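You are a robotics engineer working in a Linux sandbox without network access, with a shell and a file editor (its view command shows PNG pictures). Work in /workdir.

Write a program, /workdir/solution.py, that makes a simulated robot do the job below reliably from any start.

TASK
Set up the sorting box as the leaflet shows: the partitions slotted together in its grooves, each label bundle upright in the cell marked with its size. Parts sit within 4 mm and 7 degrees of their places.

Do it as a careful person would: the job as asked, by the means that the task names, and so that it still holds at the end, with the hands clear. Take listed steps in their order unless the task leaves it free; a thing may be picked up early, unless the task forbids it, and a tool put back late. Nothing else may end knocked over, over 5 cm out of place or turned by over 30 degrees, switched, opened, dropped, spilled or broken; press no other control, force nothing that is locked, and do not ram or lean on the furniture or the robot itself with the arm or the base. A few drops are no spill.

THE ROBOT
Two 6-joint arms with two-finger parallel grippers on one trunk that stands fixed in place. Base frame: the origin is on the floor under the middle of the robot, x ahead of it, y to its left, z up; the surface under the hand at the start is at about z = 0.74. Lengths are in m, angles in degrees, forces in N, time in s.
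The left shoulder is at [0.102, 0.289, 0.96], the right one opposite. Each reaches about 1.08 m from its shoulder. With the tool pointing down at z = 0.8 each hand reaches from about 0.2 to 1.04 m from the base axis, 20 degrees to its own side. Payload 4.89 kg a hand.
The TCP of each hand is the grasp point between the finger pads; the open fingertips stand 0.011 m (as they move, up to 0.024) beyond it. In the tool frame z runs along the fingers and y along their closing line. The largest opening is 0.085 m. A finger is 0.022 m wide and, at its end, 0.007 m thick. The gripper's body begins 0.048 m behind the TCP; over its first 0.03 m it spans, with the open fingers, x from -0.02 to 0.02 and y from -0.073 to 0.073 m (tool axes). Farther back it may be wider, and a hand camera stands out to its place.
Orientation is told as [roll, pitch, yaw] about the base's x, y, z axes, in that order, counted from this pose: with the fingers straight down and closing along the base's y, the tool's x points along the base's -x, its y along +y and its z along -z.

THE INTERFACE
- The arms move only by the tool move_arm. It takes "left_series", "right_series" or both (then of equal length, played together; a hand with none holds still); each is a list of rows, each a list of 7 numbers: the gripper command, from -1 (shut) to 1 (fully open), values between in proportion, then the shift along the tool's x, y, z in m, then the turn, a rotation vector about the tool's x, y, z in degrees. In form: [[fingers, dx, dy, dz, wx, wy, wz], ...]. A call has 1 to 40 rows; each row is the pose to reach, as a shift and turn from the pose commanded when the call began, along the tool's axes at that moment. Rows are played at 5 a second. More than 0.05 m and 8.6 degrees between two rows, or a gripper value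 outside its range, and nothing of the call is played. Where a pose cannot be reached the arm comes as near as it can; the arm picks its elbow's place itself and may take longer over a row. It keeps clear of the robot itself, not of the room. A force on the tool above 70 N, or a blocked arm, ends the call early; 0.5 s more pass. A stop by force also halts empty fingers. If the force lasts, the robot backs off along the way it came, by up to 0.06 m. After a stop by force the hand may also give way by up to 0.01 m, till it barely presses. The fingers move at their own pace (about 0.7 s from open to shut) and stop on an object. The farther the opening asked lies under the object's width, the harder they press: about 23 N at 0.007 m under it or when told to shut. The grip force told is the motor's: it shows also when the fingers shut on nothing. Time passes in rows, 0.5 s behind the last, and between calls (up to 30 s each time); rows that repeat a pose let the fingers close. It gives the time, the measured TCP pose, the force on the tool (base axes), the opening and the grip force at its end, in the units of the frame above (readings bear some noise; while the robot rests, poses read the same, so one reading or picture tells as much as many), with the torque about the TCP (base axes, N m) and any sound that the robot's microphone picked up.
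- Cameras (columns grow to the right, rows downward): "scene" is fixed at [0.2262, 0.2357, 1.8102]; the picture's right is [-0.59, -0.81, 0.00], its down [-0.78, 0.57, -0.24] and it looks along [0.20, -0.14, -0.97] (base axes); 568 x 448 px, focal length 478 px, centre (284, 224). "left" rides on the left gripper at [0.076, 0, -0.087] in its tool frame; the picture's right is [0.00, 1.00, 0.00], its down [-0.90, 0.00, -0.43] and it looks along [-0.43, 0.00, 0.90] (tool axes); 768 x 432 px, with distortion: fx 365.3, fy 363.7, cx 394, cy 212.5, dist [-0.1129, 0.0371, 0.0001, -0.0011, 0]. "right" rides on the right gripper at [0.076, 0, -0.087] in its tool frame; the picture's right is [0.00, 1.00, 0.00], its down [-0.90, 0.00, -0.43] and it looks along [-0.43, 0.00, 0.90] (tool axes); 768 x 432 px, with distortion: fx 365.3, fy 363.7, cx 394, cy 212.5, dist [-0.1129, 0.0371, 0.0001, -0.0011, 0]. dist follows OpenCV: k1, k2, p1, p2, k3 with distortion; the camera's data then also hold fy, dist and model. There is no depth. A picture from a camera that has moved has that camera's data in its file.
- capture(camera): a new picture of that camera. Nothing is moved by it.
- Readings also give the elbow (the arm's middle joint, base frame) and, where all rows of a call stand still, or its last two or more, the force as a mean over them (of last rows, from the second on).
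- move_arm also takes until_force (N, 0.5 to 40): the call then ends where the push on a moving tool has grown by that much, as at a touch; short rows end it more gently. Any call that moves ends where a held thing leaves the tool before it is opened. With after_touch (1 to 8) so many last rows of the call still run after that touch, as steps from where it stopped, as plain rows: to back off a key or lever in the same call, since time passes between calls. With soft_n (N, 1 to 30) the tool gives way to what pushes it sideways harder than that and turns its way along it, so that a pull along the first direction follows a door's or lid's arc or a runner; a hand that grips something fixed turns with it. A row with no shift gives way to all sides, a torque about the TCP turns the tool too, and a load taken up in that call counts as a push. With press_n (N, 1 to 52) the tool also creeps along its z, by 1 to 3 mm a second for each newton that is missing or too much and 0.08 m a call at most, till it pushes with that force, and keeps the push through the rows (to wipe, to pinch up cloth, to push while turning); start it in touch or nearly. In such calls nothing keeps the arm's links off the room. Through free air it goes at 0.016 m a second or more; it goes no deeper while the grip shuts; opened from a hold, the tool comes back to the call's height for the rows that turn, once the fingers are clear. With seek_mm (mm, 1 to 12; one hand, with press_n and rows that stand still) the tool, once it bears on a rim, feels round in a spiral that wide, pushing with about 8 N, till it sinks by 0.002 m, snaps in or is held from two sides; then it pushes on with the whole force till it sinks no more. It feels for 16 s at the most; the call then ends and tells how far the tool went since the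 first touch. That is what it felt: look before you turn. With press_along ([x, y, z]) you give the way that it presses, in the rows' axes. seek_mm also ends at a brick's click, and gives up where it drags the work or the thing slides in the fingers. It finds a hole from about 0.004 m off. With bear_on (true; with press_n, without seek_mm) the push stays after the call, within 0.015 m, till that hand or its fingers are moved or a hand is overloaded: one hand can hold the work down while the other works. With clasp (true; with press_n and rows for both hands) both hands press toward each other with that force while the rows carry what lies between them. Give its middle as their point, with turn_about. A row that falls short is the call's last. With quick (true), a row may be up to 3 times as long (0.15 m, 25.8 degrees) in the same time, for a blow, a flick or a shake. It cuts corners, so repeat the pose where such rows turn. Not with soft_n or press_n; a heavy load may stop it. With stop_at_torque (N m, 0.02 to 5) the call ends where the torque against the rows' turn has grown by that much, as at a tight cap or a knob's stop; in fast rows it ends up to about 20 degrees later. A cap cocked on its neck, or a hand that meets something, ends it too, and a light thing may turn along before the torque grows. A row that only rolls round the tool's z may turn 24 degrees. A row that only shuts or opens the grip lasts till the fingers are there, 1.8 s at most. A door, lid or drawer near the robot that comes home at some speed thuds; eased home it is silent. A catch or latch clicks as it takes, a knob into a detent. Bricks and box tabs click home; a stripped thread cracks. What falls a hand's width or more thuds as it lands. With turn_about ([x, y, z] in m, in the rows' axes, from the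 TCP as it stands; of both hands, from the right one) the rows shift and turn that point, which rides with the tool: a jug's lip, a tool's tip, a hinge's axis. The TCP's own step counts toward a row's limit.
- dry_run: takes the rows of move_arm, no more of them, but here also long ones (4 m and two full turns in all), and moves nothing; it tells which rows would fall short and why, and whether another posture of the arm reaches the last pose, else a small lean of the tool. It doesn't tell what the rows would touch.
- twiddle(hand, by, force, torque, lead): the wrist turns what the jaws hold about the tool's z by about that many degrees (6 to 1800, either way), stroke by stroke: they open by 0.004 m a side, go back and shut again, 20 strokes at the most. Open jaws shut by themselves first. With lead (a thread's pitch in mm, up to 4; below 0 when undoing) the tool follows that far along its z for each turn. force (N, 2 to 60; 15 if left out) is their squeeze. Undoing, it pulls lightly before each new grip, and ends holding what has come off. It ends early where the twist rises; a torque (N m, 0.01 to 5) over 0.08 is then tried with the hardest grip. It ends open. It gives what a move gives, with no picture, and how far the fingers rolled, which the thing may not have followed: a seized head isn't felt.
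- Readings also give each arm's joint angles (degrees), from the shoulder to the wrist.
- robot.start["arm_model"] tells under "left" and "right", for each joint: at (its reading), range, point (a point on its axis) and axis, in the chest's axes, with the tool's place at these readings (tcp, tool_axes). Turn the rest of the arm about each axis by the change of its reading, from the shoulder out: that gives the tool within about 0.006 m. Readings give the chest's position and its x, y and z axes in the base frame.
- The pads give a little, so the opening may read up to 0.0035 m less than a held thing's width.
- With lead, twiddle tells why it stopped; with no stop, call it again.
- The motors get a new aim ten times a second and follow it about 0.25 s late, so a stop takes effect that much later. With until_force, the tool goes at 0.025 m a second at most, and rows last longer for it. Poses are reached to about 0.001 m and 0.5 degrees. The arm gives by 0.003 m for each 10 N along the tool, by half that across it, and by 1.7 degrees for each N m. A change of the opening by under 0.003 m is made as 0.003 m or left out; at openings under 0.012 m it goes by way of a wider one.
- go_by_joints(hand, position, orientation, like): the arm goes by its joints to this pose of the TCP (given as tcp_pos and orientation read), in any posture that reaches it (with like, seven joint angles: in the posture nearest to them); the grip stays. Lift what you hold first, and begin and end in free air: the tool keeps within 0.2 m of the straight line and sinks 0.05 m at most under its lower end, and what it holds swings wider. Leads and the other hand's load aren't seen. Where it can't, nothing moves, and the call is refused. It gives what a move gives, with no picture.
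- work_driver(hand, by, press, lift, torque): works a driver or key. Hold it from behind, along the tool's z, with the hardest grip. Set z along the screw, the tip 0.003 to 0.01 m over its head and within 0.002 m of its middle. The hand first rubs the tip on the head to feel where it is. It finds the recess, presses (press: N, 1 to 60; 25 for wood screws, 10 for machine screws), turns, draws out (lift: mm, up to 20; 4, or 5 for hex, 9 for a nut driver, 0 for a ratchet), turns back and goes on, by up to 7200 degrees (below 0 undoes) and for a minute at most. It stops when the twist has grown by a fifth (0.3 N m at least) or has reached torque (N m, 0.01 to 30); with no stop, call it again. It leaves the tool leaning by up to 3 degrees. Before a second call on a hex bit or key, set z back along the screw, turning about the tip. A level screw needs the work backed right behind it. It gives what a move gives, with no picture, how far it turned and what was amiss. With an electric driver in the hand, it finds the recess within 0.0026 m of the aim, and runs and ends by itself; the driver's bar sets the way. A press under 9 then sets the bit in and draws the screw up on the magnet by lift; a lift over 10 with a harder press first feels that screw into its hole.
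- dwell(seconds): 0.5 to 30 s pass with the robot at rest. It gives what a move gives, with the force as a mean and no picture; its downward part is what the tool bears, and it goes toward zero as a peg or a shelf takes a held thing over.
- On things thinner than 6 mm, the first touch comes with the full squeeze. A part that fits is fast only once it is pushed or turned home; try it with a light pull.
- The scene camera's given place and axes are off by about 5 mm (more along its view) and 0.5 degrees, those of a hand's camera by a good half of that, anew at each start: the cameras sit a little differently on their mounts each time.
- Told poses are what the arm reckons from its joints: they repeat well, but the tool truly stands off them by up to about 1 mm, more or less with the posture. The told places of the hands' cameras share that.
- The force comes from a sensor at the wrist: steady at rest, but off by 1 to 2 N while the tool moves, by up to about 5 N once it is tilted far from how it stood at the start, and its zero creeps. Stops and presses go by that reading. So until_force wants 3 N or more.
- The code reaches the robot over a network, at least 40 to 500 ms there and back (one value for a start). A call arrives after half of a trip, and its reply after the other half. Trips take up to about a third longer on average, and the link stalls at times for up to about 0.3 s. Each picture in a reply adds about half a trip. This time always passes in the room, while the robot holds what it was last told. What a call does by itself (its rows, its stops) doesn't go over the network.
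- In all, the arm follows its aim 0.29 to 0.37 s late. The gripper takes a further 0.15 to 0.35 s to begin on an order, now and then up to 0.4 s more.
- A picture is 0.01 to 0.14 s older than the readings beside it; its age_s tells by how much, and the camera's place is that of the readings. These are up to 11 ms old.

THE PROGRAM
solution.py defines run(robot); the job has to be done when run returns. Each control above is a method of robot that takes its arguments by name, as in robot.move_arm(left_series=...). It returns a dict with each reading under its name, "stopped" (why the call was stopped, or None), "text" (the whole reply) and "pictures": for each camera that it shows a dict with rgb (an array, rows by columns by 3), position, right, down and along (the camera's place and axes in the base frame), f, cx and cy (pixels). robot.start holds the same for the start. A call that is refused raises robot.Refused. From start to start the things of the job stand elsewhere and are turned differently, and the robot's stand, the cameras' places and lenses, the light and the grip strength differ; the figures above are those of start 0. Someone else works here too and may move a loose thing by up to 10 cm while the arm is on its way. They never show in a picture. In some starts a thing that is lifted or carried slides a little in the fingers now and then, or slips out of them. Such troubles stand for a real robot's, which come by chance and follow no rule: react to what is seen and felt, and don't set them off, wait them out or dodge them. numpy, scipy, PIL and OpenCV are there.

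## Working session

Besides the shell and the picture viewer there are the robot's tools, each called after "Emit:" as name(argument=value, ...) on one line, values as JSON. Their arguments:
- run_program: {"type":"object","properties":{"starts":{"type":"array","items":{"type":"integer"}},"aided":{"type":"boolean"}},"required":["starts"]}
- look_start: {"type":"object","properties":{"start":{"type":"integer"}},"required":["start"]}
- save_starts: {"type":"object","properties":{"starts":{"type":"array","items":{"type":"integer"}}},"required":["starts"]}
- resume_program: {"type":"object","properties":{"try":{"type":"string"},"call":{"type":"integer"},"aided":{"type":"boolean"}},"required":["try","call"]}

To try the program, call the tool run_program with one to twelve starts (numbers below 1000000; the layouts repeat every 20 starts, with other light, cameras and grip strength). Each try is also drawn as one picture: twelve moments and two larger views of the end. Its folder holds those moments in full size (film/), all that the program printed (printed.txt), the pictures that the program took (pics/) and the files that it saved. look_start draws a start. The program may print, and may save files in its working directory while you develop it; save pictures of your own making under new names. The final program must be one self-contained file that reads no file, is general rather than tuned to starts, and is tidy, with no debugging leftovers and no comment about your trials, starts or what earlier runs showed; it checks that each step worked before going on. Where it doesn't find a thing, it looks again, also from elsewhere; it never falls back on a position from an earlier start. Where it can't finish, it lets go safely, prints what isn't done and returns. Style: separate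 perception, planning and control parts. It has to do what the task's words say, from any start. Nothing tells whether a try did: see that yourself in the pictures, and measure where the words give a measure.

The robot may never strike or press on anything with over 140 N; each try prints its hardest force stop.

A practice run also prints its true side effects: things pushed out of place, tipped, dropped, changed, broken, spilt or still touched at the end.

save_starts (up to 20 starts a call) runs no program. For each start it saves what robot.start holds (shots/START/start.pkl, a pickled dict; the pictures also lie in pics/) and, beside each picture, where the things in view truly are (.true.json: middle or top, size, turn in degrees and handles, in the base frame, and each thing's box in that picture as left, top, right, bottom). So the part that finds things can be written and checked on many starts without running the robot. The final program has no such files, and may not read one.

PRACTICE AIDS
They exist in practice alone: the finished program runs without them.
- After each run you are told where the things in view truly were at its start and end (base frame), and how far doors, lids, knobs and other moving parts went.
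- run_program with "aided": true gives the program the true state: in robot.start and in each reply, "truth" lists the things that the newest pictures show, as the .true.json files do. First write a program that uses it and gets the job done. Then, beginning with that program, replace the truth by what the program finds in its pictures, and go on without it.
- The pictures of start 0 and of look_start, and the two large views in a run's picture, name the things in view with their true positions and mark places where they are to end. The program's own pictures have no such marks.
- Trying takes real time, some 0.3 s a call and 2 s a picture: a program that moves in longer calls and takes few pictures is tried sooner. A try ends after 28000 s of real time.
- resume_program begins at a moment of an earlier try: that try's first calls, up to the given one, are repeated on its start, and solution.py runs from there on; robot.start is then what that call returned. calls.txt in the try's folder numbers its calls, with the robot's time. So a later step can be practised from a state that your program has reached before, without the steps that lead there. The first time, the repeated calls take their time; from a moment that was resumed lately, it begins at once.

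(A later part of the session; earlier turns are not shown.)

```bash
cd /workdir && cat src/10_geometry.py src/20_models.py
```

```text
"""Sets up the label sorting box: partitions into the grooves, label bundles into their cells.

Parts of this file: geometry, models of the things, perception, planning, control, looking, the job.
Poses are 4 x 4 matrices, lengths are in metres and angles in degrees unless said otherwise.
"""
import collections
import contextlib
import functools
import itertools

import cv2
import numpy as np
from scipy.spatial.transform import Rotation

MM = 1e-3
X, Y, Z = np.eye(3)
TOOL_DOWN = np.diag([-1.0, 1.0, -1.0])


# ======================================================================================
# Geometry
# ======================================================================================

def turn(axis, degrees):
    return Rotation.from_rotvec(np.multiply(axis, degrees), degrees=True).as_matrix()


def pose(position=(0, 0, 0), rotation=np.eye(3)):
    result = np.eye(4)
    result[:3, :3], result[:3, 3] = rotation, position
    return result


def inverse(p):
    return pose(-p[:3, :3].T @ p[:3, 3], p[:3, :3].T)


def apply(p, points):
    return np.asarray(points) @ p[:3, :3].T + p[:3, 3]


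def shifted(p, shift):
    """The pose moved along the base axes."""
    return pose(p[:3, 3] + shift, p[:3, :3])


def raised(p, height):
    return shifted(p, Z * height)


def backed(tool, distance):
    """The tool pose drawn back along the fingers."""
    return tool @ pose(-Z * distance)


def half_turned(p):
    return p @ pose(rotation=turn(Z, 180))


def to_twist(p):
    """Shift and rotation vector (radians) of a pose."""
    return np.r_[p[:3, 3], Rotation.from_matrix(p[:3, :3]).as_rotvec()]


def from_twist(twist):
    return pose(twist[:3], Rotation.from_rotvec(twist[3:]).as_matrix())


def gap(a, b):
    """Distance and angle between two poses."""
    twist = to_twist(inverse(a) @ b)
    return np.linalg.norm(twist[:3]), np.degrees(np.linalg.norm(twist[3:]))


def unit(vectors):
    return vectors / (np.linalg.norm(vectors, axis=-1, keepdims=True) + 1e-12)


def angle_between(a, b):
    return np.degrees(np.arccos(np.clip(unit(a) @ unit(b), -1, 1)))


def heading(vector):
    return np.degrees(np.arctan2(vector[1], vector[0]))


def wrapped(degrees):
    return (degrees + 180) % 360 - 180


def tool_rotation(yaw, pitch=0):
    return turn(Z, yaw) @ turn(Y, pitch) @ TOOL_DOWN


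def lean_and_yaw(tool):
    """A tool pose's lean from straight down, as a rotation vector, and its yaw before leaning."""
    lean = unit(np.cross(-Z, tool[:3, 2])) * angle_between(-Z, tool[:3, 2])
    return lean, heading(turn(lean, 1).T @ -tool[:3, 0])


def spread(millimetres, degrees):
    """Standard deviations of a twist."""
    return np.r_[np.broadcast_to(millimetres, 3) * MM, np.radians(np.broadcast_to(degrees, 3))]


def square(centre, half):
    """An area as its low and its high x and y."""
    return np.array([np.subtract(centre[:2], half), np.add(centre[:2], half)])


def grid(area, step):
    """Places (x, y) all over an area, in rows and columns."""
    return np.stack(np.meshgrid(*(np.arange(low, high, step) for low, high in zip(*area)), indexing="ij"), -1)


def block(xs, ys, zs):
    """A cuboid as its low and its high corner, from its spans in millimetres."""
    return np.sort(np.array([xs, ys, zs], float).T, axis=0) * MM


def corners(cuboid):
    return np.array(list(itertools.product(*cuboid.T)))


def first_hit(frame, blocks, eye, targets, grow=0.0):
    """How far along the way from the eye to each target a block is met (1 is the target)."""
    local = inverse(frame)
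    start = apply(local, eye)
    way = apply(local, targets) - start
    way[np.abs(way) < 1e-9] = 1e-9
    nearest = np.full(way.shape[:-1], np.inf)
    for low, high in blocks:
        a, b = (low - grow - start) / way, (high + grow - start) / way
        enter, leave = np.minimum(a, b).max(-1), np.maximum(a, b).min(-1)
        nearest = np.where((enter < leave) & (enter > 0), np.minimum(nearest, enter), nearest)
    return nearest


def distance_to(frame, blocks, points):
    """Signed distance of each point from the nearest block."""
    local = apply(inverse(frame), points)
    nearest = np.full(local.shape[:-1], np.inf)
    for low, high in blocks:
        outside = np.maximum(low - local, local - high)
        signed = np.linalg.norm(np.maximum(outside, 0), axis=-1) + np.minimum(outside.max(-1), 0)
        nearest = np.minimum(nearest, signed)
    return nearest


def skin(blocks, step):
    """Points on the faces of the blocks, at most a step apart."""
    points = []
    for low, high in blocks:
        counts = np.ceil((high - low) / step).astype(int) + 1
        index = np.indices(counts).reshape(3, -1).T
        on_face = ((index == 0) | (index == counts - 1)).any(1)
        points.append(low + (high - low) * index[on_face] / (counts - 1))
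    return np.vstack(points)


# ======================================================================================
# Models of the things (given in millimetres)
# ======================================================================================

SIZES = {"S": "yellow", "M": "green", "L": "blue", "XL": "red", "XXL": "orange", "XXXL": "white"}
CELLS = dict(zip(SIZES, [(x, y) for y in (18, -18) for x in (-48, 0, 48)]))
# Ranges of hue (degrees), saturation and brightness under white light.
COLOUR_RANGES = {
    "yellow": ((41, 53), (0.48, 1), (30, 999)), "green": ((124, 142), (0.34, 1), (22, 999)),
    "blue": ((207, 227), (0.42, 1), (25, 999)), "red": ((-7, 12), (0.42, 1), (25, 999)),
    "orange": ((22, 32), (0.64, 1), (35, 999)), "white": ((-999, 999), (0, 0.15), (80, 999)),
    "black": ((-999, 999), (0, 0.16), (0, 62)), "wood": ((19, 38), (0.27, 0.62), (45, 999)),
    "pale wood": ((35, 46), (0.17, 0.48), (55, 999)), "dark wood": ((13, 24), (0.24, 0.7), (22, 135)),
    "mat": ((151, 169), (0.2, 0.42), (20, 999)), "table": ((-999, 999), (0, 0.17), (68, 999))}
COLOURS = list(COLOUR_RANGES)
# Width and strokes of the printed letters, for a height of 1.
LETTERS = {
    "S": (0.97, [[(0.77, 0.75), (0.67, 0.89), (0.48, 0.93), (0.28, 0.89), (0.19, 0.74), (0.29, 0.6),
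                  (0.68, 0.45), (0.81, 0.29), (0.71, 0.12), (0.48, 0.07), (0.25, 0.11), (0.14, 0.26)]]),
    "M": (1.21, [[(0.19, 0.05), (0.2, 0.92), (0.3, 0.92), (0.6, 0.08), (0.91, 0.92), (1.01, 0.92),
                  (1.02, 0.05)]]),
    "L": (0.89, [[(0.2, 0.95), (0.2, 0.08), (0.78, 0.08)]]),
    "X": (0.97, [[(0.14, 0.05), (0.8, 0.95)], [(0.17, 0.95), (0.83, 0.05)]])}
FLOOR, RIM = 12 * MM, 46 * MM
CROSS_GROOVES = (-24 * MM, 24 * MM)
BUNDLE_HALF = np.array([21, 15, 24]) * MM
PLATE, PLATE_HEIGHT = 3 * MM, 34 * MM
UPSIDE_DOWN = pose(Z * PLATE_HEIGHT, turn(X, 180))    # a partition, within the same outline
TABLE_HEIGHT, BOARD_THICKNESS, RAIL_HEIGHT = 0.74, 9 * MM, 8 * MM


class Shape:
    """What a thing is made of: solid blocks, visible edges and coloured patches.

    rests are the rotations in which it can lie on a level surface; with only one, it never tips.
    aliases are poses, in its own axes, with much the same outline; its marks tell them apart.
    """

    def __init__(self, blocks, lines, patches, rests, aliases=(), marks=()):
        self.blocks, self.lines, self.patches, self.rests = blocks, lines, patches, rests
        self.aliases, self.marks = aliases, marks
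        self.play = spread(5, (10, 10, 8)) if len(rests) > 1 else spread((5, 5, 0.5), (0.1, 0.1, 8))
        self.corners = np.vstack([corners(b) for b in blocks])
        self.feet = self.corners[self.corners[:, 2] < 1 * MM]
        self.middle = (self.corners.min(0) + self.corners.max(0)) / 2
        self.skin = skin(blocks, 5 * MM)
        points, tangents = [], []
        for a, b in np.array(lines, float) * MM:
            count = max(1, int(np.linalg.norm(b - a) / (2.5 * MM)) - 1)
            points += [a + (b - a) * (k + 1) / (count + 1) for k in range(count)]
            tangents += [unit(b - a)] * count
        self.edge_points, self.edge_tangents = np.array(points), np.array(tangents)
        self.spots = np.vstack([spots for spots, _, _ in patches])
        self.spot_normals = np.vstack([[normal] * len(spots) for spots, normal, _ in patches])
        self.spot_colours = np.hstack([[COLOURS.index(colour)] * len(spots)
                                       for spots, _, colour in patches])
        self.main_colours = np.flatnonzero(np.bincount(self.spot_colours) > len(self.spots) / 4)


def patch(xs, ys, zs, normal, colour):
    return np.array(list(itertools.product(xs, ys, zs)), float) * MM, normal, colour


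def mark(points, normal, ink):
    """Points on a face, its normal, and how far each point stands out from the rest."""
    return points, normal, unit((ink - ink.mean()).ravel())


def lettering(text, height, middle, right, up):
    """Text printed on a face, as a mark."""
    starts = np.cumsum([0] + [LETTERS[letter][0] for letter in text])
    scale = min(height, 25 / starts[-1])
    strokes = [(np.add(stroke, (start - starts[-1] / 2, -0.5)) * scale + (14, 8)) * 8
               for letter, start in zip(text, starts) for stroke in LETTERS[letter][1]]
    canvas = cv2.polylines(np.zeros((129, 225), np.float32), [np.int32(s + 0.5) for s in strokes], False, 1,
                           int(1.6 * scale))
    ink = cv2.GaussianBlur(canvas, (0, 0), 5)[::4, 8:-8:4]
    rows, columns = np.indices(ink.shape).reshape(2, -1, 1) / 2
    return mark((middle + (columns - 13) * right + (rows - 8) * up) * MM, np.cross(right, up), ink)


def slot_marks():
    """The slots of the long partition, as they show on its top and on its faces."""
    sides = [([0], [34], Z), ([1.5], [28, 30, 32], Y), ([-1.5], [28, 30, 32], -Y)]
    bands = [(x, *patch(x / MM + np.arange(-9, 9.1, 0.5), *side, None)[:2])
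             for x in CROSS_GROOVES for side in sides]
    return [mark(points, normal, np.clip(3 - np.abs(points[:, 0] - x) / MM, 0, 1))
            for x, points, normal in bands]


def loop(points):
    return list(zip(points, points[1:] + points[:1]))


def rectangle(x, y, half_x, half_y, z):
    return loop([(x + a * half_x, y + b * half_y, z) for a, b in ((1, 1), (-1, 1), (-1, -1), (1, -1))])


def box_shape():
    """Origin in the middle of the underside, x along the rows from S to L."""
    blocks = [block((-79.5, 79.5), (-43.5, 43.5), (0, 12))]
    lines = rectangle(0, 0, 79.5, 43.5, 46) + rectangle(0, 0, 79.5, 43.5, 0)
    patches = []
    for s in (-1, 1):
        blocks += [block((-79.5, 79.5), (s * 34.5, s * 43.5), (0, 46)),
                   block((s * 70.5, s * 79.5), (-43.5, 43.5), (0, 46))]
        lines += [((s * 79.5, y, 0), (s * 79.5, y, 46)) for y in (-43.5, 43.5)]
        lines += [((x - 20, s * 34.5, 46), (x + 20, s * 34.5, 46)) for x in (-48, 0, 48)]
        lines += [((s * 70.5, y - 14, 46), (s * 70.5, y + 14, 46)) for y in (-18, 18)]
        patches += [patch(np.linspace(-76, 76, 14), [s * 40], [46], Z, "wood"),
                    patch([s * 76], np.linspace(-28, 28, 6), [46], Z, "wood")]
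    for size, (x, y) in CELLS.items():
        lines += rectangle(x, y, 19, 13, 12.3)
        patches += [patch([x - 15, x - 5, x + 5, x + 15], [y - 10, y + 10], [12.3], Z, SIZES[size])]
    return Shape(blocks, lines, patches, [turn(Z, 0)])


def bundle_shape(size, colour):
    """Origin in the middle, z towards the lettered top, x across the coloured band."""
    lines, patches = [], []
    for x in (-21, -15.1, 15.1, 21):
        y, z = (14.7, 23.7) if abs(x) == 21 else (15, 24)
        lines += loop([(x, y, z), (x, -y, z), (x, -y, -z), (x, y, -z)])
    for a, b in itertools.product((-1, 1), repeat=2):
        lines += [((-15, a * 15, b * 24), (15, a * 15, b * 24))]
    for s in (-1, 1):
        patches += [patch([-12, 0, 12], [-12, 12], [s * 24], s * Z, colour),
                    patch([-13, 13], [-7, 7], [s * 24], s * Z, colour),
                    patch([-18, 18], [-12, -4, 4, 12], [s * 24], s * Z, "black"),
                    patch([-12, 0, 12], [s * 15], [-21.5, -9, 9, 22], s * Y, colour),
                    patch([-18, 18], [s * 15], [-21, -10, 0, 10, 21], s * Y, "black"),
                    patch([s * 21], [-12, 0, 12], [-21, -7, 7, 21], s * X, "black")]
    rests = [turn(X, 0), turn(X, 90), turn(Y, 90)]
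    aliases = [pose(rotation=turn(axis, 180)) for axis in (Z, X, Y)]
    marks = [lettering(size, 13, Z * 24, X, Y)]
    marks += [lettering(size, 10.7, s * Y * 15 + Z * 15, -s * X, Z) for s in (-1, 1)]
    return Shape([block((-21, 21), (-15, 15), (-24, 24))], lines, patches, rests, aliases, marks)


def partition_shape(half_outline, blocks, colour, patches, *details):
    """Origin in the middle of the lower edge, x along it, z up; the outline is mirrored in x."""
    outline = half_outline + [(-x, z) for x, z in reversed(half_outline)]
    lines, sides = [], []
    for s in (-1, 1):
        lines += [line for line in loop([(x, s * 1.5, z) for x, z in outline])
                  if np.linalg.norm(np.subtract(*line)) > 6]
        sides += [patch(xs, [s * 1.5], zs, s * Y, colour) for xs, zs in patches]
    tops = [patch(xs, [0], [max(zs) + 2], Z, colour) for xs, zs in patches]
    return Shape(blocks, lines, sides + tops, [turn(X, 0), turn(X, 90), turn(X, -90)], *details)


def holder_shape(half):
    """The two rails between which a partition stands at first."""
    blocks = [block((-half, half), (s * 2, s * 9), (0, 8)) for s in (-1, 1)]
    lines = rectangle(0, 0, half, 9, 8) + rectangle(0, 0, half, 9, 0)
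    tops = patch(np.linspace(3 - half, half - 3, 8), [-5.5, 5.5], [8], Z, "wood")
    return Shape(blocks, lines, [tops], [turn(Z, 0)])


def racked_shape(plate, holder):
    """A partition together with its holder."""
    showing = [(spots[spots[:, 2] > RAIL_HEIGHT], *rest) for spots, *rest in plate.patches]
    return Shape(plate.blocks + holder.blocks, plate.lines + holder.lines, showing + holder.patches,
                 holder.rests)


BOX = box_shape()
BUNDLES = {size: bundle_shape(size, colour) for size, colour in SIZES.items()}
LONG = partition_shape(
    [(20, 34), (22, 32), (22, 17), (26, 17), (26, 32), (28, 34), (70.5, 34), (73, 31.5), (73, 2),
     (71, 0)],
    [block((-73, 73), (-1.5, 1.5), (0, 34))], "pale wood",
    [([-70, -58, -45, -32, -16, -5, 5, 16, 32, 45, 58, 70], [3, 13, 23, 32])],
    [pose(X * x * MM) @ flip for x in range(-8, 9, 2) for flip in (np.eye(4), UPSIDE_DOWN)], slot_marks())
CROSS = partition_shape(
    [(11, 43), (14, 34), (34.5, 34), (37, 31.5), (37, 2), (35, 0), (4, 0), (2, 2), (2, 17)],
    [block((-37, 37), (-1.5, 1.5), (0, 34)), block((-12.5, 12.5), (-1.5, 1.5), (34, 43))],
    "dark wood", [([-34, -26, -18, 18, 26, 34], [3, 13, 23, 32]), ([-8, 8], [13, 27, 41])])
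HOLDERS = {LONG: holder_shape(60), CROSS: holder_shape(30.5)}
RACKED = {plate: racked_shape(plate, holder) for plate, holder in HOLDERS.items()}

FULL_OPENING = 85 * MM
CAMERA_IN_TOOL = np.array([76, 0, -87]) * MM


def fingertip(opening):
    """How far the fingertips stand beyond the TCP; they swing forward as they close."""
    return np.sqrt(0.0575 ** 2 - (0.037 - (FULL_OPENING - opening) / 2) ** 2) - 0.033


def gripper_blocks(opening):
    """The hand in its tool frame: pads first, then links, palm, wrist and camera."""
    inner, tip = opening / 2 / MM, fingertip(opening) / MM
    blocks = [block((-11, 11), (s * inner, s * (inner + 7)), (tip - 38, tip)) for s in (-1, 1)]
    for s in (-1, 1):
        blocks += [block((-8, 8), (s * (inner + 7), s * (inner + 13)), (tip - 38, tip - 6)),
                   block((-19, 19), (s * inner, s * (inner + 16)), (tip - 48, tip - 37)),
                   block((-14, 14), (s * inner, s * (inner + 32)), (tip - 58, tip - 43)),
                   block((-19, 19), (s * 0.6 * inner, s * (52 + inner / 2)), (-92, tip - 56))]
    return blocks + [block((-20, 20), (-42, 42), (-103, -48)), block((-56, -30), (-18, 18), (-122, -85)),
                     block((-38, 38), (-38, 38), (-190, -103)), block((64, 98), (-16, 16), (-117, -84))]


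class Thing:
    """A shape at a place. A part also has a seat: its pose in the finished box, in the box's axes.

    The pose is None while it is not known. While a hand holds the part, it is where it was taken.
    """

    def __init__(self, name, shape, place=None, seat=None):
        self.name, self.shape, self.pose, self.seat = name, shape, place, seat
        self.held = False

    @property
    def is_bundle(self):
        return self.shape in BUNDLES.values()

    @property
    def middle(self):
        return apply(self.pose, self.shape.middle)

    @property
    def solid(self):
        return self.pose, self.shape.blocks

    def at(self, place):
        return Thing(self.name, self.shape, place, self.seat)


def parts_in_order():
    """The parts in the order of the leaflet."""
    parts = [Thing("long partition", LONG, seat=pose(Z * FLOOR))]
    parts += [Thing(f"{name} cross partition", CROSS, seat=pose((x, 0, FLOOR), turn(Z, 90)))
              for name, x in zip(("left", "right"), CROSS_GROOVES)]
    parts += [Thing(f"bundle {size}", BUNDLES[size], seat=pose((x * MM, y * MM, FLOOR + BUNDLE_HALF[2])))
              for size, (x, y) in CELLS.items()]
    return parts
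```

```bash
cd /workdir && cat src/38_scene.py src/55_lookout.py
```

```text
class Scene:
    """What is known of the things, kept up to date from pictures."""

    def __init__(self):
        self.box = Thing("box", BOX)
        self.parts = parts_in_order()
        self.holders = []
        self.overview = []    # the pictures of the last survey

    @property
    def level(self):
        """Height of the mat on which the box stands."""
        return TABLE_HEIGHT + BOARD_THICKNESS if self.box.pose is None else self.box.pose[2, 3]

    @property
    def work_area(self):
        return square(self.box.middle, (0.28, 0.35))

    def others(self, thing):
        """All things at known places but this one."""
        return [other for other in [self.box, *self.holders, *self.parts]
                if other.pose is not None and not other.held and other.name != thing.name]

    def seat_of(self, part):
        """Of the part's two equal poses in its seat, the one nearer to its pose."""
        seat = self.box.pose @ part.seat
        return min(seat, half_turned(seat), key=lambda p: gap(p, part.pose)[1])

    def is_seated(self, part):
        if part.pose is None or part.seat is None or part.held:
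            return False
        error = to_twist(inverse(self.seat_of(part)) @ part.pose)
        error[0] *= part.is_bundle or 0.3    # the grooves hold a partition truer than it can be seen
        return np.linalg.norm(error[:3]) < 3.2 * MM and np.degrees(np.linalg.norm(error[3:])) < 6

    def is_built_in(self, part):
        """Whether it is a seated partition that later parts hold fast and largely hide."""
        return (not part.is_bundle and self.is_seated(part)
                and any(map(self.is_seated, self.parts[self.parts.index(part) + 1:])))

    def off_box(self, points):
        """How far points are from the box and the room above it; below 0 inside."""
        return distance_to(self.box.pose, [np.array([BOX.corners.min(0), BOX.corners.max(0) + Z])], points)

    def is_astray(self, part):
        """Whether a part lies in or on the box, but not in its seat."""
        return self.off_box(part.middle) < 0 and not self.is_seated(part)

    # ---- the box

    def move_box(self, place):
        for part in filter(self.is_seated, self.parts):
            part.pose = place @ inverse(self.box.pose) @ part.pose
        self.box.pose = place

    def track_box(self, views, loads=()):
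        """Finds the box again close to where it was. Tells if it is there."""
        play, others = spread((3, 3, 1e-3), (1e-3, 1e-3, 2)), [*self.others(self.box), *loads]
        found, quality = follow(views, self.box, others, play)
        if quality > LIKELY:
            refine(views, {found: play}, others, (2, 2), ARM_SLACK)
            self.move_box(found.pose)
        return quality > LIKELY

    def seek_box(self, views, area):
        """Looks for the box all over an area; it is taken to stay on its level. Tells if it was found."""
        found, quality = search(views, self.box, [], area, self.level)
        if quality > POSSIBLE:
            self.move_box(pose((*found.pose[:2, 3], self.level), turn(Z, heading(found.pose[:, 0]))))
        return quality > POSSIBLE and self.track_box(views) or quality > FAIR

    def calibrate(self, views):
        """Finds how a camera sits on its mount from pictures of the box. Tells if that worked.

        Pictures from many sides also tell where the box is; a single one takes that as known.
        """
        camera, others = views[0].camera, self.others(self.box)
        for view in views:
            align(view, self.box, others)
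        for prior in [spread(10, (0.05, 0.05, 3))] * 3 if len(views) > 1 else [FIRM]:
            refine(views, {self.box: prior}, others, (4, 4, 3, 2, 2), ARM_SLACK, MOUNT_SLACK)
            for view in views:
                view.pose = view.told @ camera.fix
        worked = all(edge_support([view], self.box, others)[0] > 0.7 for view in views)
        if not worked:
            camera.fix = np.eye(4)
        return worked

    # ---- the parts

    def accept(self, views, part, found, quality, least):
        """Takes a fit as the part's pose if it is good enough, and tells so."""
        if quality > least:
            part.pose = right_way_round(views, found, self.others(part))
        return quality > least

    def track(self, views, part, least=LIKELY):
        """Finds a part again close to where it was. Tells if it is there."""
        if part.pose is None:
            return False
        if self.is_built_in(part):
            found, quality = follow(views, part, self.others(part), spread((0.2, 1, 3), 3))
            part.pose = found.pose if quality > SURE else part.pose
            return True
        racked = any(gap(holder.pose, part.pose)[0] < 5 * MM for holder in self.holders)
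        play = spread((3, 1, 0.3), (2, 0.1, 1)) if racked else spread(3, 4)
        return self.accept(views, part, *follow(views, part, self.others(part), play), least)

    def track_held(self, views, load, closing):
        """Finds a held part, which can only slide between the pads; closing is in the part's axes."""
        play = spread(4 - 3.85 * np.abs(closing), 0.1 + 5 * np.abs(closing))
        find = follow_lengthwise if load.shape is LONG else follow
        found, quality = find(views, load, self.others(load), play)
        load.pose = found.pose
        return quality > LIKELY

    def track_offered(self, views, load, fingertips):
        """Finds a partition that a hand holds out; it may have swung between the fingertips."""
        others = self.others(load)
        fits = [follow(views, load, others, spread(3, 4))]
        if fits[0][1] < PERFECT:
            fits.append(search_swung(views, load, others, fingertips))
        return self.accept(views, load, *max(fits, key=lambda fit: fit[1]), FAIR)

    def seek_seated(self, views, part):
        """Looks for a part in its seat."""
        seated = part.at(self.box.pose @ part.seat)
        self.accept(views, part, *follow(views, seated, self.others(part), spread(1, 2)), LIKELY)

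    def seek(self, views, part):
        """Looks for a part that rests somewhere round the box; a partition may stand in a holder."""
        others, area = self.others(part), self.work_area
        racked = loose = (None, 0.0)
        if part.shape in RACKED:
            racked = search(views, Thing(part.name, RACKED[part.shape]), others, area, self.level)
        if racked[1] < SURE:
            loose = search(views, part, others, area, self.level - BOARD_THICKNESS / 3)
        if self.accept(views, part, *racked, max(LIKELY, loose[1] - 0.2)):
            self.holders = [holder for holder in self.holders if gap(holder.pose, part.pose)[0] > 0.03]
            self.holders.append(Thing("holder", HOLDERS[part.shape], part.pose))
        else:
            self.accept(views, part, *loose, POSSIBLE)

    def seek_fallen(self, views, part, area):
        """Looks for a part that may lie askew, unless it is where it was thought to be. Tells if found."""
        others = self.others(part)
        found, quality = search_fallen(views, part, others, area, self.level)
        if part.pose is not None:
            near, support = follow(views, part, others, spread(3, 4))
            if support > quality - 0.05 or quality < FAIR:
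                return self.accept(views, part, near, support, LIKELY)
        return self.accept(views, part, found, quality, FAIR)

    def take_stock(self, views):
        """Brings all parts up to date; those not found have no pose afterwards."""
        self.overview = views
        for part in reversed(self.parts):
            if not part.held and not self.track(views, part):
                part.pose = None
        for find in (self.seek_seated, self.seek):
            for part in sorted(self.parts, key=lambda part: not part.is_bundle):
                if part.pose is None:
                    find(views, part)

    def swap_for_twin(self, part):
        """Lets a cross partition change roles with the other one, unless that is in its seat."""
        for twin in self.parts:
            if twin.shape is part.shape and not self.is_seated(twin):
                part.pose, twin.pose = twin.pose, part.pose

    def note_fall(self, part, place):
        """Guesses where a part has landed that fell from this pose: back, in its seat or on the mat."""
        below = raised(place, self.level - apply(place, part.shape.corners)[:, 2].min())
        near = [guess for guess in (part.pose, self.seat_of(part.at(place)))
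                if np.linalg.norm(guess[:2, 3] - place[:2, 3]) < 8 * MM and gap(guess, place)[1] < 15]
        part.pose = near[0] if near else below

    # ---- free space

    def seen_against(self, points, colours):
        """Through which points some picture of the survey shows a surface of one of these colours."""
        seen = np.zeros(len(points), bool)
        for view in self.overview:
            pixels = view.project(points)
            free = view.contains(pixels)
            for hand in view.hands:
                free &= np.isinf(first_hit(*hand, view.eye, points, 2 * MM))
            for step in ((-2, -2), (-2, 2), (2, -2), (2, 2)):
                columns, rows = (pixels[free] + step + 0.5).astype(int).T
                free[free] = view.evidence[rows, columns][:, [*map(COLOURS.index, colours)]].max(1) > 0
            seen |= free
        return seen

    def unknown(self, points):
        """Which points are not known to be free, apart from the box."""
        return (self.off_box(points) > 8 * MM) & ~self.seen_against(points, ["mat", "table"])

    def bare_mat(self):
        """A function that tells how far round a place (x, y) the survey showed nothing but mat."""
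        step = 5 * MM
        cells = grid(self.work_area, step)
        points = np.dstack([cells, np.full(cells.shape[:2], self.level)]).reshape(-1, 3)
        bare = self.seen_against(points, ["mat"]).reshape(cells.shape[:2]).astype(np.uint8)
        room = cv2.distanceTransform(cv2.medianBlur(bare, 3), cv2.DIST_L2, 3) * step

        def room_at(places):
            index = np.clip((places[..., :2] - cells[0, 0]) / step + 0.5, 0, np.subtract(room.shape, 1))
            return room[tuple(np.moveaxis(index, -1, 0).astype(int))]

        return room_at


# ======================================================================================
# Looking
# ======================================================================================

class GiveUp(Exception):
    """The job cannot be finished."""


class Lookout:
    """Brings the hands' cameras to where they see what the scene needs to know."""

    def __init__(self, robot, scene, arm, helper):
        self.robot, self.scene, self.arm, self.helper = robot, scene, arm, helper

    def travel_height(self, arm):
        """The height of the TCP at which the hand and its load pass over everything."""
        reach = np.linalg.norm(apply(arm.grasp.hold, arm.part.shape.corners), axis=1).max() if arm.part else 0
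        return self.scene.level + max(TRAVEL_HEIGHT, TALLEST + 0.01 + reach)

    def park(self, arm):
        """Takes an arm out of the other one's way."""
        for go in (functools.partial(arm.travel, height=self.travel_height(arm)), arm.unwind):
            if gap(arm.aim, PARKING[arm.side])[0] > 0.03:
                go(PARKING[arm.side])

    def send(self, arm, tool):
        """Has an arm travel over all things to a pose that it has to reach."""
        arm.travel(tool, self.travel_height(arm))
        if gap(arm.pose, tool)[0] > 0.01 or gap(arm.pose, tool)[1] > 3:
            raise Mishap(f"the {arm.side} arm does not get where it should")

    def bring_helper(self):
        """Points the right hand's camera at the box."""
        self.helper.travel(eye_pose(self.scene.box.pose[:3, 3] + (0.19, -0.27, 0.21), 125, -35))

    def view(self, arm, hiding=()):
        picture = self.robot.capture(camera=arm.side)["pictures"][arm.side]
        return View(picture, arm.camera, [self.arm.solid, self.helper.solid, *hiding])

    def view_from(self, tool):
        """A picture of the left hand's camera from this tool pose."""
        arm = self.arm
        arm.grip = arm.grip if arm.part else FULL_OPENING
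        arm.travel(tool, self.travel_height(arm))
        return self.view(arm, [arm.load.solid] if arm.part else [])

    def views_round(self, tool, count):
        """Pictures with the hand rolled to one wrist angle after another; the last is from this pose."""
        rolls = np.copysign(1, wrist_angle(tool)) * np.array([0, 80, 160, -65])
        return [self.view_from(tool @ pose(rotation=turn(Z, roll))) for roll in rolls[count - 1::-1]]

    def pose_over(self, place, yaw):
        """A tool pose over a place, or towards the box from it as far as the arm's reach demands."""
        centre = raised(self.scene.box.pose, TRAVEL_HEIGHT)[:3, 3]
        offset = np.minimum(place - centre, MAT_REACH * X + Y) * (1, 1, 0)
        for share in (1, 0.7, 0.4):
            tools = [pose(centre + share * offset, tool_rotation(yaw + k)) for k in (0, 180)]
            tool = min(tools, key=lambda t: abs(wrist_angle(t)))
            if self.arm.reaches(tool):
                break
        return tool

    # ---- the whole work place

    def find_box(self):
        """Looks for the box from high up, at one place after another."""
        self.park(self.helper)
        for x, y in ((0.47, 0), (0.42, 0.2), (0.42, -0.15), (0.55, 0.05)):
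            view = self.view_from(eye_pose(np.array([x, y, 1.25]), 0, 25))
            if self.scene.seek_box([view], square((x + 0.025, y), (0.275, 0.35))):
                return
        raise GiveUp("the box is not to be found")

    def get_ready(self):
        """Calibrates both cameras on the box and finds the things. Tells if that worked."""
        self.find_box()
        views = [self.view_from(tool) for tool in survey_poses(self.scene.box.pose[:3, 3])]
        if not self.scene.calibrate(views):
            return False
        self.scene.take_stock(views[:5] + views[-1:])
        own = self.view_from(self.pose_over(self.scene.box.middle, -90))
        self.bring_helper()
        return self.scene.track_box([own]) and self.scene.calibrate([self.view(self.helper)])

    def survey(self):
        """Looks over the whole work place and finds all things anew."""
        scene = self.scene
        self.park(self.helper)
        if scene.box.pose is None:
            self.find_box()
        poses = survey_poses(scene.box.pose[:3, 3])
        views = [self.view_from(tool) for tool in poses[:5] + poses[-1:]]
        if not (scene.track_box(views) or scene.seek_box(views, scene.work_area)):
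            self.find_box()
            raise Mishap("the box is far from where it was")
        scene.take_stock(views)

    def search_for(self, part):
        """Surveys, and then looks closely at one place after another. Tells if the part was found."""
        part.pose = None
        self.survey()
        if self.look_at(part):
            return True
        part.pose = None
        for x, y in itertools.product((0, -0.12, 0.12, -0.24), (0, 0.14, -0.14, -0.26, 0.26)):
            place = self.scene.box.middle + (x, y, 0)
            views = self.views_round(self.pose_over(place, 0), 3)
            if self.scene.seek_fallen(views, part, square(place, 0.08)):
                return True
        print(f"The {part.name} is not to be found.")
        return False

    # ---- single things

    def views_of(self, part, count):
        """Close pictures of the place where a part is thought to be."""
        self.park(self.helper)
        axes = part.pose[:3, :3].T
        yaw = heading(axes[0] if abs(axes[0, 2]) < 0.7 else axes[1])
        return self.views_round(self.pose_over(part.middle, yaw), count)

    def look_round(self, part):
        """Looks for a part all round its place. Tells if it was found."""
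        views = self.views_of(part, 4)
        self.scene.track_box(views)
        return self.scene.seek_fallen(views, part, square(part.middle, 0.1))

    def look_at(self, part):
        """Looks closely at a part, and round its place if it is not there. Tells if it was found."""
        return part.pose is not None and (self.scene.track(self.views_of(part, 2), part, PERFECT)
                                          or self.look_round(part))

    def view_box(self):
        """Pictures of both cameras, with the helper at its post, that show the box where it was."""
        views = [self.view(self.arm), self.view(self.helper)]
        if not self.scene.track_box(views, [self.arm.load] if self.arm.part else []):
            raise Mishap("the box is not where it was")
        return views

    def measure_load(self):
        """Finds with both cameras where the box is and how the left hand holds its part."""
        arm, load = self.arm, self.arm.load
        if not self.scene.track_held(self.view_box(), load, arm.grasp.hold[1, :3]):
            raise Mishap(f"the {load.name} does not sit in the fingers as it did")
        arm.grasp = arm.grasp._replace(hold=inverse(arm.pose) @ load.pose)

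    def measure_offer(self, taking):
        """Finds how the right hand holds a partition, from the side of the left hand's grasp."""
        helper, load = self.helper, self.helper.load
        views = self.views_round(backed(load.pose @ inverse(taking.hold), 0.1), 2)
        if not self.scene.track_offered(views, load, backed(helper.pose, -fingertip(helper.opening))):
            raise Mishap(f"the {load.name} does not sit in the right hand as it should")
        helper.grasp = helper.grasp._replace(hold=inverse(helper.pose) @ load.pose)

    def inspect(self):
        """Looks from all sides whether the seated parts are still there. Tells if all are seated."""
        scene = self.scene
        self.park(self.helper)
        views = self.views_round(self.pose_over(scene.box.middle, 0), 4)
        seated = list(filter(scene.is_seated, reversed(scene.parts)))
        if not (scene.track_box(views) and all(scene.track(views, part) for part in seated)):
            self.survey()
        return all(map(scene.is_seated, scene.parts))
```

```bash
cd /workdir && cat src/40_plan.py
```

```text
# ======================================================================================
# Planning
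# ======================================================================================

WRIST_LIMIT = 165
PARKING = {"left": pose((0.25, 0.8, 1.2), tool_rotation(60)),
           "right": pose((0.25, -0.8, 1.2), tool_rotation(-60))}
TRAVEL_HEIGHT = 0.14    # of the TCP over the mat: what it holds then clears the filled box
TALLEST = 0.06    # of the things on the mat
MAT_REACH = 0.13    # from the box to the mat's far edge, behind which the leaflet stands
APPROACH = 35 * MM
HIGHEST_RELEASE = 18 * MM    # over its seat: from there the cell or the grooves guide a part down
AWKWARD = 6    # cost of a grasp from which on it pays to make room first
# The 24 ways to stand squarely: upright ones first, then those with the top to the left or the robot.
ATTITUDES = sorted(Rotation.create_group("O").as_matrix().round(), key=lambda r: -r[:, 2] @ (-1, 2, 9))

# hold is the part's pose in the tool's axes, and width what lies between the pads. The fingers come
# with this opening, and feel by sink beyond their place for what the part lies on.
Grasp = collections.namedtuple("Grasp", "hold width cost sink opening")
# A part is put down in the pose rest; without one it is taken for the box.
Move = collections.namedtuple("Move", "side grasp rest")


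def arm_heading(tool, side):
    """The direction in which the arm stretches; its wrist stands off to one side of that."""
    sign = 1 if side == "left" else -1
    reach = backed(tool, 0.242)[:2, 3] - (0.06, sign * 0.42)
    return heading(reach) + sign * np.degrees(np.arcsin(min(1, 0.134 / np.linalg.norm(reach))))


def wrist_angle(tool, side="left"):
    """How far the arm's last joint is turned in this pose."""
    return heading(np.cross(turn(Z, arm_heading(tool, side)) @ Y, tool[:3, 2]) @ tool[:3, :3])


def is_comfortable(tool, side="left"):
    """Whether the wrist has room and the hand leans, if much, to the robot or sideways."""
    lean = angle_between(tool[:3, 2], -Z)
    return abs(wrist_angle(tool, side)) < WRIST_LIMIT and (lean < 30 or lean < 56 and tool[0, 2] > -0.3)


def attitudes_for(part):
    """How a part may be let go on the mat: a partition not on its end or head, but so that it tips over."""
    fit = [r for r in ATTITUDES if part.is_bundle or r[2, 2] > 0.5 or abs(r[2, 1]) > 0.5]
    unfit = [r for r in ATTITUDES if not any(r is other for other in fit)]
    return fit + [turn(np.cross(r[:, 1], Z), tilt) @ r for r in unfit for tilt in (25, -25)]


def eye_pose(eye, yaw, pitch):
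    """The tool pose that puts the hand's camera at the eye."""
    rotation = tool_rotation(yaw, pitch)
    return pose(eye - rotation @ CAMERA_IN_TOOL, rotation)


def survey_poses(centre):
    """Tool poses that show the box and all round it: five wide views, three close ones and a wide one."""
    views = [((0, 0, 0.5), 0, 25), ((0, -0.13, 0.38), 0, 25), ((-0.15, -0.05, 0.33), 0, 0),
             ((0, 0.13, 0.38), 0, 25), ((0, 0.2, 0.33), -90, 0), ((0, 0.076, 0.23), -90, 0),
             ((-0.076, 0, 0.23), 0, 0), ((0, -0.076, 0.23), 90, 0), ((0, -0.2, 0.33), 90, 0)]
    return [eye_pose(centre + offset, yaw, pitch) for offset, yaw, pitch in views]


def clearance(tool, opening, solids):
    """The least distance of the hand from some solids, as far as it is small."""
    blocks = gripper_blocks(opening)
    tips, room = apply(tool, np.vstack([corners(b) for b in blocks])), 0.03
    for frame, theirs in solids:
        nearest = distance_to(frame, theirs, tips).min()
        if nearest < 0.04:
            room = min(room, nearest, distance_to(tool, blocks, apply(frame, skin(theirs, 5 * MM))).min())
    return room


def lowest_point(tool, opening):
    return min(apply(tool, corners(b))[:, 2].min() for b in gripper_blocks(opening))


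def grasps_at(tip, approach, closing, width, cost=0, sink=0):
    """The grasps, with either finger on either side, whose fingertips reach this point."""
    rotations = [np.column_stack([np.cross(line, approach), line, approach]) for line in (closing, -closing)]
    return [Grasp(inverse(pose(tip - approach * fingertip(width), rotation)), width, cost, sink, None)
            for rotation in rotations]


def partition_grasps(part):
    """From the top by the faces, as for the box: a cross partition by its tab."""
    if part.shape is CROSS:
        return grasps_at(Z * (PLATE_HEIGHT + 1 * MM), -Z, Y, PLATE)
    return [grasp for x in (0, -12, 12, -36, 36, -48, 48)
            for grasp in grasps_at(X * x * MM + Z * (PLATE_HEIGHT - 14 * MM), -Z, Y, PLATE, abs(x) / 10)]


def pinches(points, axis, closing, approach):
    """Grasps of a plate across one of its axes, all along it and at several depths.

    The fingers may close a little askew to that axis. Shallow grasps feel for what lies beneath.
    """
    across, grasps = np.cross(closing, approach), []
    along = points @ across
    offsets = np.linspace(along.min() + 4 * MM, along.max() - 4 * MM, int(np.ptp(along) / (7 * MM)) + 1)
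    for offset in (offsets[0] - 5 * MM, *offsets, offsets[-1] + 5 * MM):
        between = points[np.abs(along - offset) < 10 * MM]
        levels = between @ axis
        sides = [between[np.abs(levels - level) < 0.5 * MM] for level in (levels.min(), levels.max())]
        firsts = np.array([side[(side @ approach).argmin()] for side in sides])
        off_centre = max(np.abs(side @ across - offset).min() for side in sides)
        if np.ptp(levels) < np.ptp(points @ axis) * 0.75 or off_centre > 6 * MM:
            continue
        for depth, cost in ((12, 0), (7, 1), (4, 2.5), (1.8, 3.5))[:2 if axis[1] else 4]:
            reach = (firsts @ approach).max() + depth * MM
            held = [side[side @ approach < reach] for side in sides]
            middle = np.mean([side.mean(0) for side in held], axis=0)
            cost += np.linalg.norm(middle - points.mean(0)) / 0.04 + abs(middle @ across - offset) / 0.01
            tip = across * offset + approach * reach + closing * (middle @ closing)
            grasps += grasps_at(tip, approach, closing, np.ptp(levels), cost, 4 * MM * (depth < 5))
    return grasps


def fallen_partition_grasps(part):
    """Grasps from about above for a partition that lies anyhow: by its faces, its edges or its ends."""
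    down, grasps = -part.pose[2, :3], []
    for axis in (Y, Z, X) if part.shape is CROSS else (Y, Z):
        slope = 90 - angle_between(axis, down)
        for askew in {np.clip(slope, -limit, limit) for limit in (0, 6, 12, 20) if abs(slope) > limit - 4}:
            closing = turn(unit(np.cross(down, axis)), askew) @ axis
            steepest = unit(down - closing * (down @ closing))
            for lean in (0, 18, -18, 36, -36):
                approach = turn(closing, lean) @ steepest
                slant = angle_between(approach, down)
                if slant < 55:
                    grasps += [grasp._replace(cost=grasp.cost + (askew / 11) ** 2 + slant / 25)
                               for grasp in pinches(part.shape.skin, axis, closing, approach)]
    return grasps


def squared(grasp):
    """The grasp once the fingers have shut: they turn a plate square to themselves by its faces."""
    if grasp.width > 2 * PLATE:
        return grasp
    normal = grasp.hold[:3, 1] * np.sign(grasp.hold[1, 1])
    pivot = pose(Z * (fingertip(PLATE) - 6 * MM))
    swing = pose(rotation=turn(unit(np.cross(normal, Y)), angle_between(normal, Y)))
    return grasp._replace(hold=pivot @ swing @ inverse(pivot) @ grasp.hold)


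def bundle_grasps(bundle, lean):
    """From the side that is up, or leaning from there by an angle about the fingers' line."""
    down = -bundle.pose[2, :3]
    vertical = np.abs(down).argmax()
    straight = np.eye(3)[vertical] * np.sign(down[vertical])
    depths = ((13 if vertical == 2 and not lean else 16, 0), (8, 6))
    grasps = []
    for axis, way, slide, (depth, cost) in itertools.product(
            {0, 1, 2} - {vertical}, {lean, -lean}, (0, -7, 7, -14, 14), depths):
        closing = np.eye(3)[axis]
        approach, across = turn(closing, way) @ straight, np.cross(closing, straight)
        if abs(slide) * MM < np.abs(across) @ BUNDLE_HALF - 6 * MM:
            surface = (BUNDLE_HALF / (np.abs(approach) + 1e-9)).min()
            tip = approach * (depth * MM - surface) + across * slide * MM
            cost += 2 * (axis != 1) + abs(slide) / 4
            grasps += grasps_at(tip, approach, closing, 2 * BUNDLE_HALF[axis], cost)
    return grasps


class Planner:
    """Chooses how one hand moves parts. reaches tells whether its arm can take a tool pose."""

    def __init__(self, scene, side, reaches, failed):
        self.scene, self.side, self.reaches, self.failed = scene, side, reaches, failed

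    def room_at(self):
        return self.scene.bare_mat()

    def fit(self, part, grasp):
        """The grasp with the opening that suits the room round the part and its full cost, if any."""
        scene, tool = self.scene, part.pose @ inverse(grasp.hold)
        solids, fits = [other.solid for other in scene.others(part)], []
        bottom = apply(part.pose, part.shape.corners)[:, 2].min()
        floor = bottom if bottom < scene.level + 2 * MM else scene.level
        headroom = lowest_point(tool, grasp.width) - floor
        if (not is_comfortable(tool, self.side) or headroom < -grasp.sink / 3
                or clearance(tool, grasp.width, solids) < 0.3 * MM):
            return None
        overhang = max(0, apply(tool, CAMERA_IN_TOOL)[0] - scene.box.middle[0] - MAT_REACH)
        cost = grasp.cost + 30 * overhang + (wrist_angle(tool, self.side) / 110) ** 4
        cost += 3 * max(0, 0.3 - headroom / MM)
        cost += 8 * sum(np.less(gap(grasp.hold, hold), (6 * MM, 10)).all() for hold in self.failed[part.name])
        for margin, narrow in ((10, 0), (7, 1), (5, 2.5), (3, 5)):
            opening = min(grasp.width + 2 * margin * MM, FULL_OPENING)
            way = [backed(tool, back) for back in (0, APPROACH / 2, APPROACH)]
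            room = min(clearance(place, opening, solids) for place in way)
            fingers = apply(tool, skin(gripper_blocks(opening + 4 * MM)[:2], 12 * MM))
            risk = max(0, 5 - room / MM) + 0.3 * scene.unknown(fingers).sum()
            if room > 0.8 * MM and min(clearance(place, opening, [part.solid]) for place in way) > 1.5 * MM:
                fits.append(grasp._replace(opening=opening, cost=cost + narrow + risk))
            if risk < 1:
                break
        return min(fits, key=lambda fit: fit.cost, default=None)

    def grasps(self, part, candidates):
        """Those of the grasps that the hand has room for and can reach, the best first."""
        fits = filter(None, (self.fit(part, grasp) for grasp in sorted(candidates, key=lambda g: g.cost)))
        fits = sorted(itertools.islice(fits, 80), key=lambda fit: fit.cost)
        return (grasp for grasp in fits[:16] if self.reaches(part.pose @ inverse(grasp.hold)))

    def rests(self, part, grasp, attitudes):
        """Poses on the bare mat in which the hand can let go of the part, the roomiest first."""
        scene, solids = self.scene, [other.solid for other in self.scene.others(part)]
        places = grid(scene.work_area, 0.015).reshape(-1, 2)
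        places = places[self.room_at(places) > 0.015]
        attitudes = [r for r in attitudes if angle_between(r @ grasp.hold[2, :3], -Z) < 55]
        poses = settled_poses(part.shape, attitudes, places, lambda _: scene.level)
        outlines = part.shape.skin[::7] @ poses[:, :3, :3].transpose(0, 2, 1) + poses[:, None, :3, 3]
        room = np.min([self.room_at(outlines) + 0.01, *(distance_to(*s, outlines) for s in solids)], (0, 2))
        rank = np.repeat(np.arange(len(attitudes)), len(places))
        remoteness = np.linalg.norm(poses[:, :2, 3] - (0.45, 0.29), axis=1)
        for k in np.argsort(2 * MM * rank + 0.02 * remoteness - np.minimum(room, 0.05))[:200]:
            tool = poses[k] @ inverse(grasp.hold)
            if (room[k] > 0.015 and is_comfortable(tool, self.side)
                    and lowest_point(tool, grasp.width) > scene.level - grasp.sink
                    and clearance(tool, grasp.opening, solids) > 5 * MM and self.reaches(tool)):
                yield poses[k]

    def turning_grasps(self, bundle):
        """Grasps that lean so that a quarter turn brings the bundle's top further up."""
        if self.room_at(bundle.middle) < 0.025:
            return []
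        upside_down = bundle.pose[2, 2] < -0.5
        leaning = [grasp for grasp in bundle_grasps(bundle, 45) if upside_down or grasp.hold[2, 2] < -0.5]
        return self.grasps(bundle, leaning)

    def is_easy_to_turn(self, bundle):
        return any(grasp.cost < 0.75 * AWKWARD for grasp in itertools.islice(self.turning_grasps(bundle), 1))

    def shift(self, part, grasps, attitudes):
        """A move to a free place; a bundle is to be upright there, or fit to be turned further."""
        for grasp in itertools.islice(grasps, 4):
            for rest in itertools.islice(self.rests(part, squared(grasp), attitudes), 30):
                if not part.is_bundle or rest[2, 2] > 0.5 or self.is_easy_to_turn(part.at(rest)):
                    return Move(self.side, grasp, rest)
        return None

    def move_aside(self, part):
        """A move to a free place; the hand leans if it cannot get at a bundle otherwise."""
        choices = ([bundle_grasps(part, lean) for lean in (0, 25)] if part.is_bundle
                   else [fallen_partition_grasps(part)])
        moves = (self.shift(part, self.grasps(part, choice), attitudes_for(part)) for choice in choices)
        return next(filter(None, moves), None)

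    def move_partition(self, part):
        """The left hand takes it for the box; the right one takes it to hand it over."""
        if self.side == "left":
            grasps = self.grasps(part, partition_grasps(part))
        else:
            free = [grasp for grasp in fallen_partition_grasps(part) if leaves_top_free(part, grasp)]
            grasps = (grasp for grasp in self.grasps(part, free) if handover(part, squared(grasp))[1])
        return next((Move(self.side, grasp, None) for grasp in grasps), None)

    def move(self, part):
        """The next move that brings a part nearer to its seat, if this hand can make one."""
        if not part.is_bundle:
            return self.move_partition(part)
        if self.side == "right":
            return self.move_aside(part)
        if part.pose[2, 2] > 0.7:
            grasp = next(self.grasps(part, bundle_grasps(part, 0)), None)
            return Move(self.side, grasp, None) if grasp else self.move_aside(part)
        higher = [r for r in ATTITUDES if r[2, 2] > part.pose[2, 2] + 0.5]
        return self.shift(part, self.turning_grasps(part), higher) or self.move_aside(part)


def leaves_top_free(part, grasp):
    """Whether the hand comes about square to the side from which the other one takes a partition."""
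    tool = inverse(grasp.hold)
    top = apply(inverse(partition_grasps(part)[0].hold), Z * fingertip(PLATE))
    on_top = distance_to(tool, gripper_blocks(grasp.width), top) < 12 * MM
    return -0.6 < tool[2, 2] < 0.35 and not (on_top and part.shape is CROSS)


def obstacles(scene, part):
    """The loose bundles that may stand in the way of taking a part, the nearest first."""
    def distance(other):
        return distance_to(*part.solid, apply(other.pose, other.shape.skin)).min()

    loose = [other for other in scene.others(part) if other.is_bundle and not scene.is_seated(other)]
    return sorted((other for other in loose if distance(other) < 0.05), key=distance)


def strays(scene, part):
    """The other parts that lie astray in the box, the topmost first."""
    astray = [other for other in scene.others(part) if other in scene.parts and scene.is_astray(other)]
    return sorted(astray, key=lambda other: -other.middle[2])


def handover(part, grasp):
    """Where the right hand holds out a partition, and the left hand's grasp, if there is room for one.

    Each hand comes from its own side, and both lean alike.
    """
    across, down = unit(grasp.hold[2, :3] + Z), unit(grasp.hold[2, :3] - Z)
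    options = []
    for taking in partition_grasps(part):
        rotation = np.array([np.cross(down, across), across, -down])
        place = pose((0.45, 0, 1.0) - rotation @ part.shape.middle, rotation)
        left, right = place @ inverse(taking.hold), place @ inverse(grasp.hold)
        taking = taking._replace(opening=PLATE + 20 * MM)
        room = clearance(left, taking.opening, [(right, gripper_blocks(grasp.width + 10 * MM))])
        if room > 3 * MM and is_comfortable(left) and is_comfortable(right, "right"):
            cost = taking.cost + max(0, 14 - room / MM) + abs(wrist_angle(left)) / 150
            options.append((cost, place, taking))
    return min(options, key=lambda option: option[0])[1:] if options else (None, None)


def choose_seat(scene, part, hold):
    """The part's seat or its half turn: a bundle is to read like its mark, if the wrist allows."""
    def wrist(seat):
        return abs(wrist_angle(scene.box.pose @ seat @ inverse(hold)))

    if part.is_bundle and wrist(part.seat) < WRIST_LIMIT:
        return part.seat
    return min(part.seat, half_turned(part.seat), key=wrist)


def entry_stages(part, failures=0):
    """The way from hovering to a little below the rim, as runs of poses in the seat's axes.

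    A partition is hardly shorter than its grooves allow. So one end dips in first and is pushed
    against the back of its groove, and then the other end is lowered. The push is the longer, the
    more doubt there is about where that end is.
    """
    rim = RIM - FLOOR
    if part.is_bundle:
        return [[pose(Z * height) for height in stage] for stage in ([54 * MM], [52 * MM, rim - 6 * MM])]
    half = part.shape.corners[:, 0].max()
    doubt = 0.8 * (part.shape is LONG) + 0.6 * failures
    dip, push = -0.5 - doubt / 2, 0.8 + doubt

    def placed(along, height, slant):
        corner = (half + along * MM, 0, rim + height * MM)
        return pose(corner, turn(Y, np.degrees(slant * MM / half / 2))) @ pose(-X * half)

    return [[placed(dip, 10, 8)], [placed(dip, 8, 8), placed(dip, -4.5, 8), placed(push, -4.5, 8)],
            [placed(-0.2, -4.5, 8), placed(0, -7, 0)]]


def is_caught(part, actual, planned):
    """Whether a lower corner of a part has stayed higher than planned, or has gone astray."""
    errors = apply(actual, part.shape.feet) - apply(planned, part.shape.feet)
    aside = errors[:, :2] if part.is_bundle else errors[:, 1]    # lengthwise, the groove leads a partition
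    return errors[:, 2].max() > 3.3 * MM or np.abs(aside).max() > 3 * MM


def unjammed(scene, part):
    """The straight pose of a part that is stuck on the way down to its seat; None for any other part."""
    seat = scene.seat_of(part)
    errors = apply(part.pose, part.shape.feet) - apply(seat, part.shape.feet)
    inside = np.linalg.norm(errors[:, :2].mean(0)) < 8 * MM and errors[:, 2].min() < RIM - FLOOR - 2 * MM
    return raised(seat, errors[:, 2].max()) if inside and gap(seat, part.pose)[1] < 30 else None


def release_height(scene, part, tool, openings):
    """How far over the tool pose for its seat a part is let go, so that the fingers touch nothing."""
    solids = [other.solid for other in scene.others(part)]
    return next((height for height in np.arange(0, HIGHEST_RELEASE, 0.5 * MM)
                 if all(clearance(raised(tool, height), opening, solids) > 0.9 * MM for opening in openings)),
                HIGHEST_RELEASE)
```

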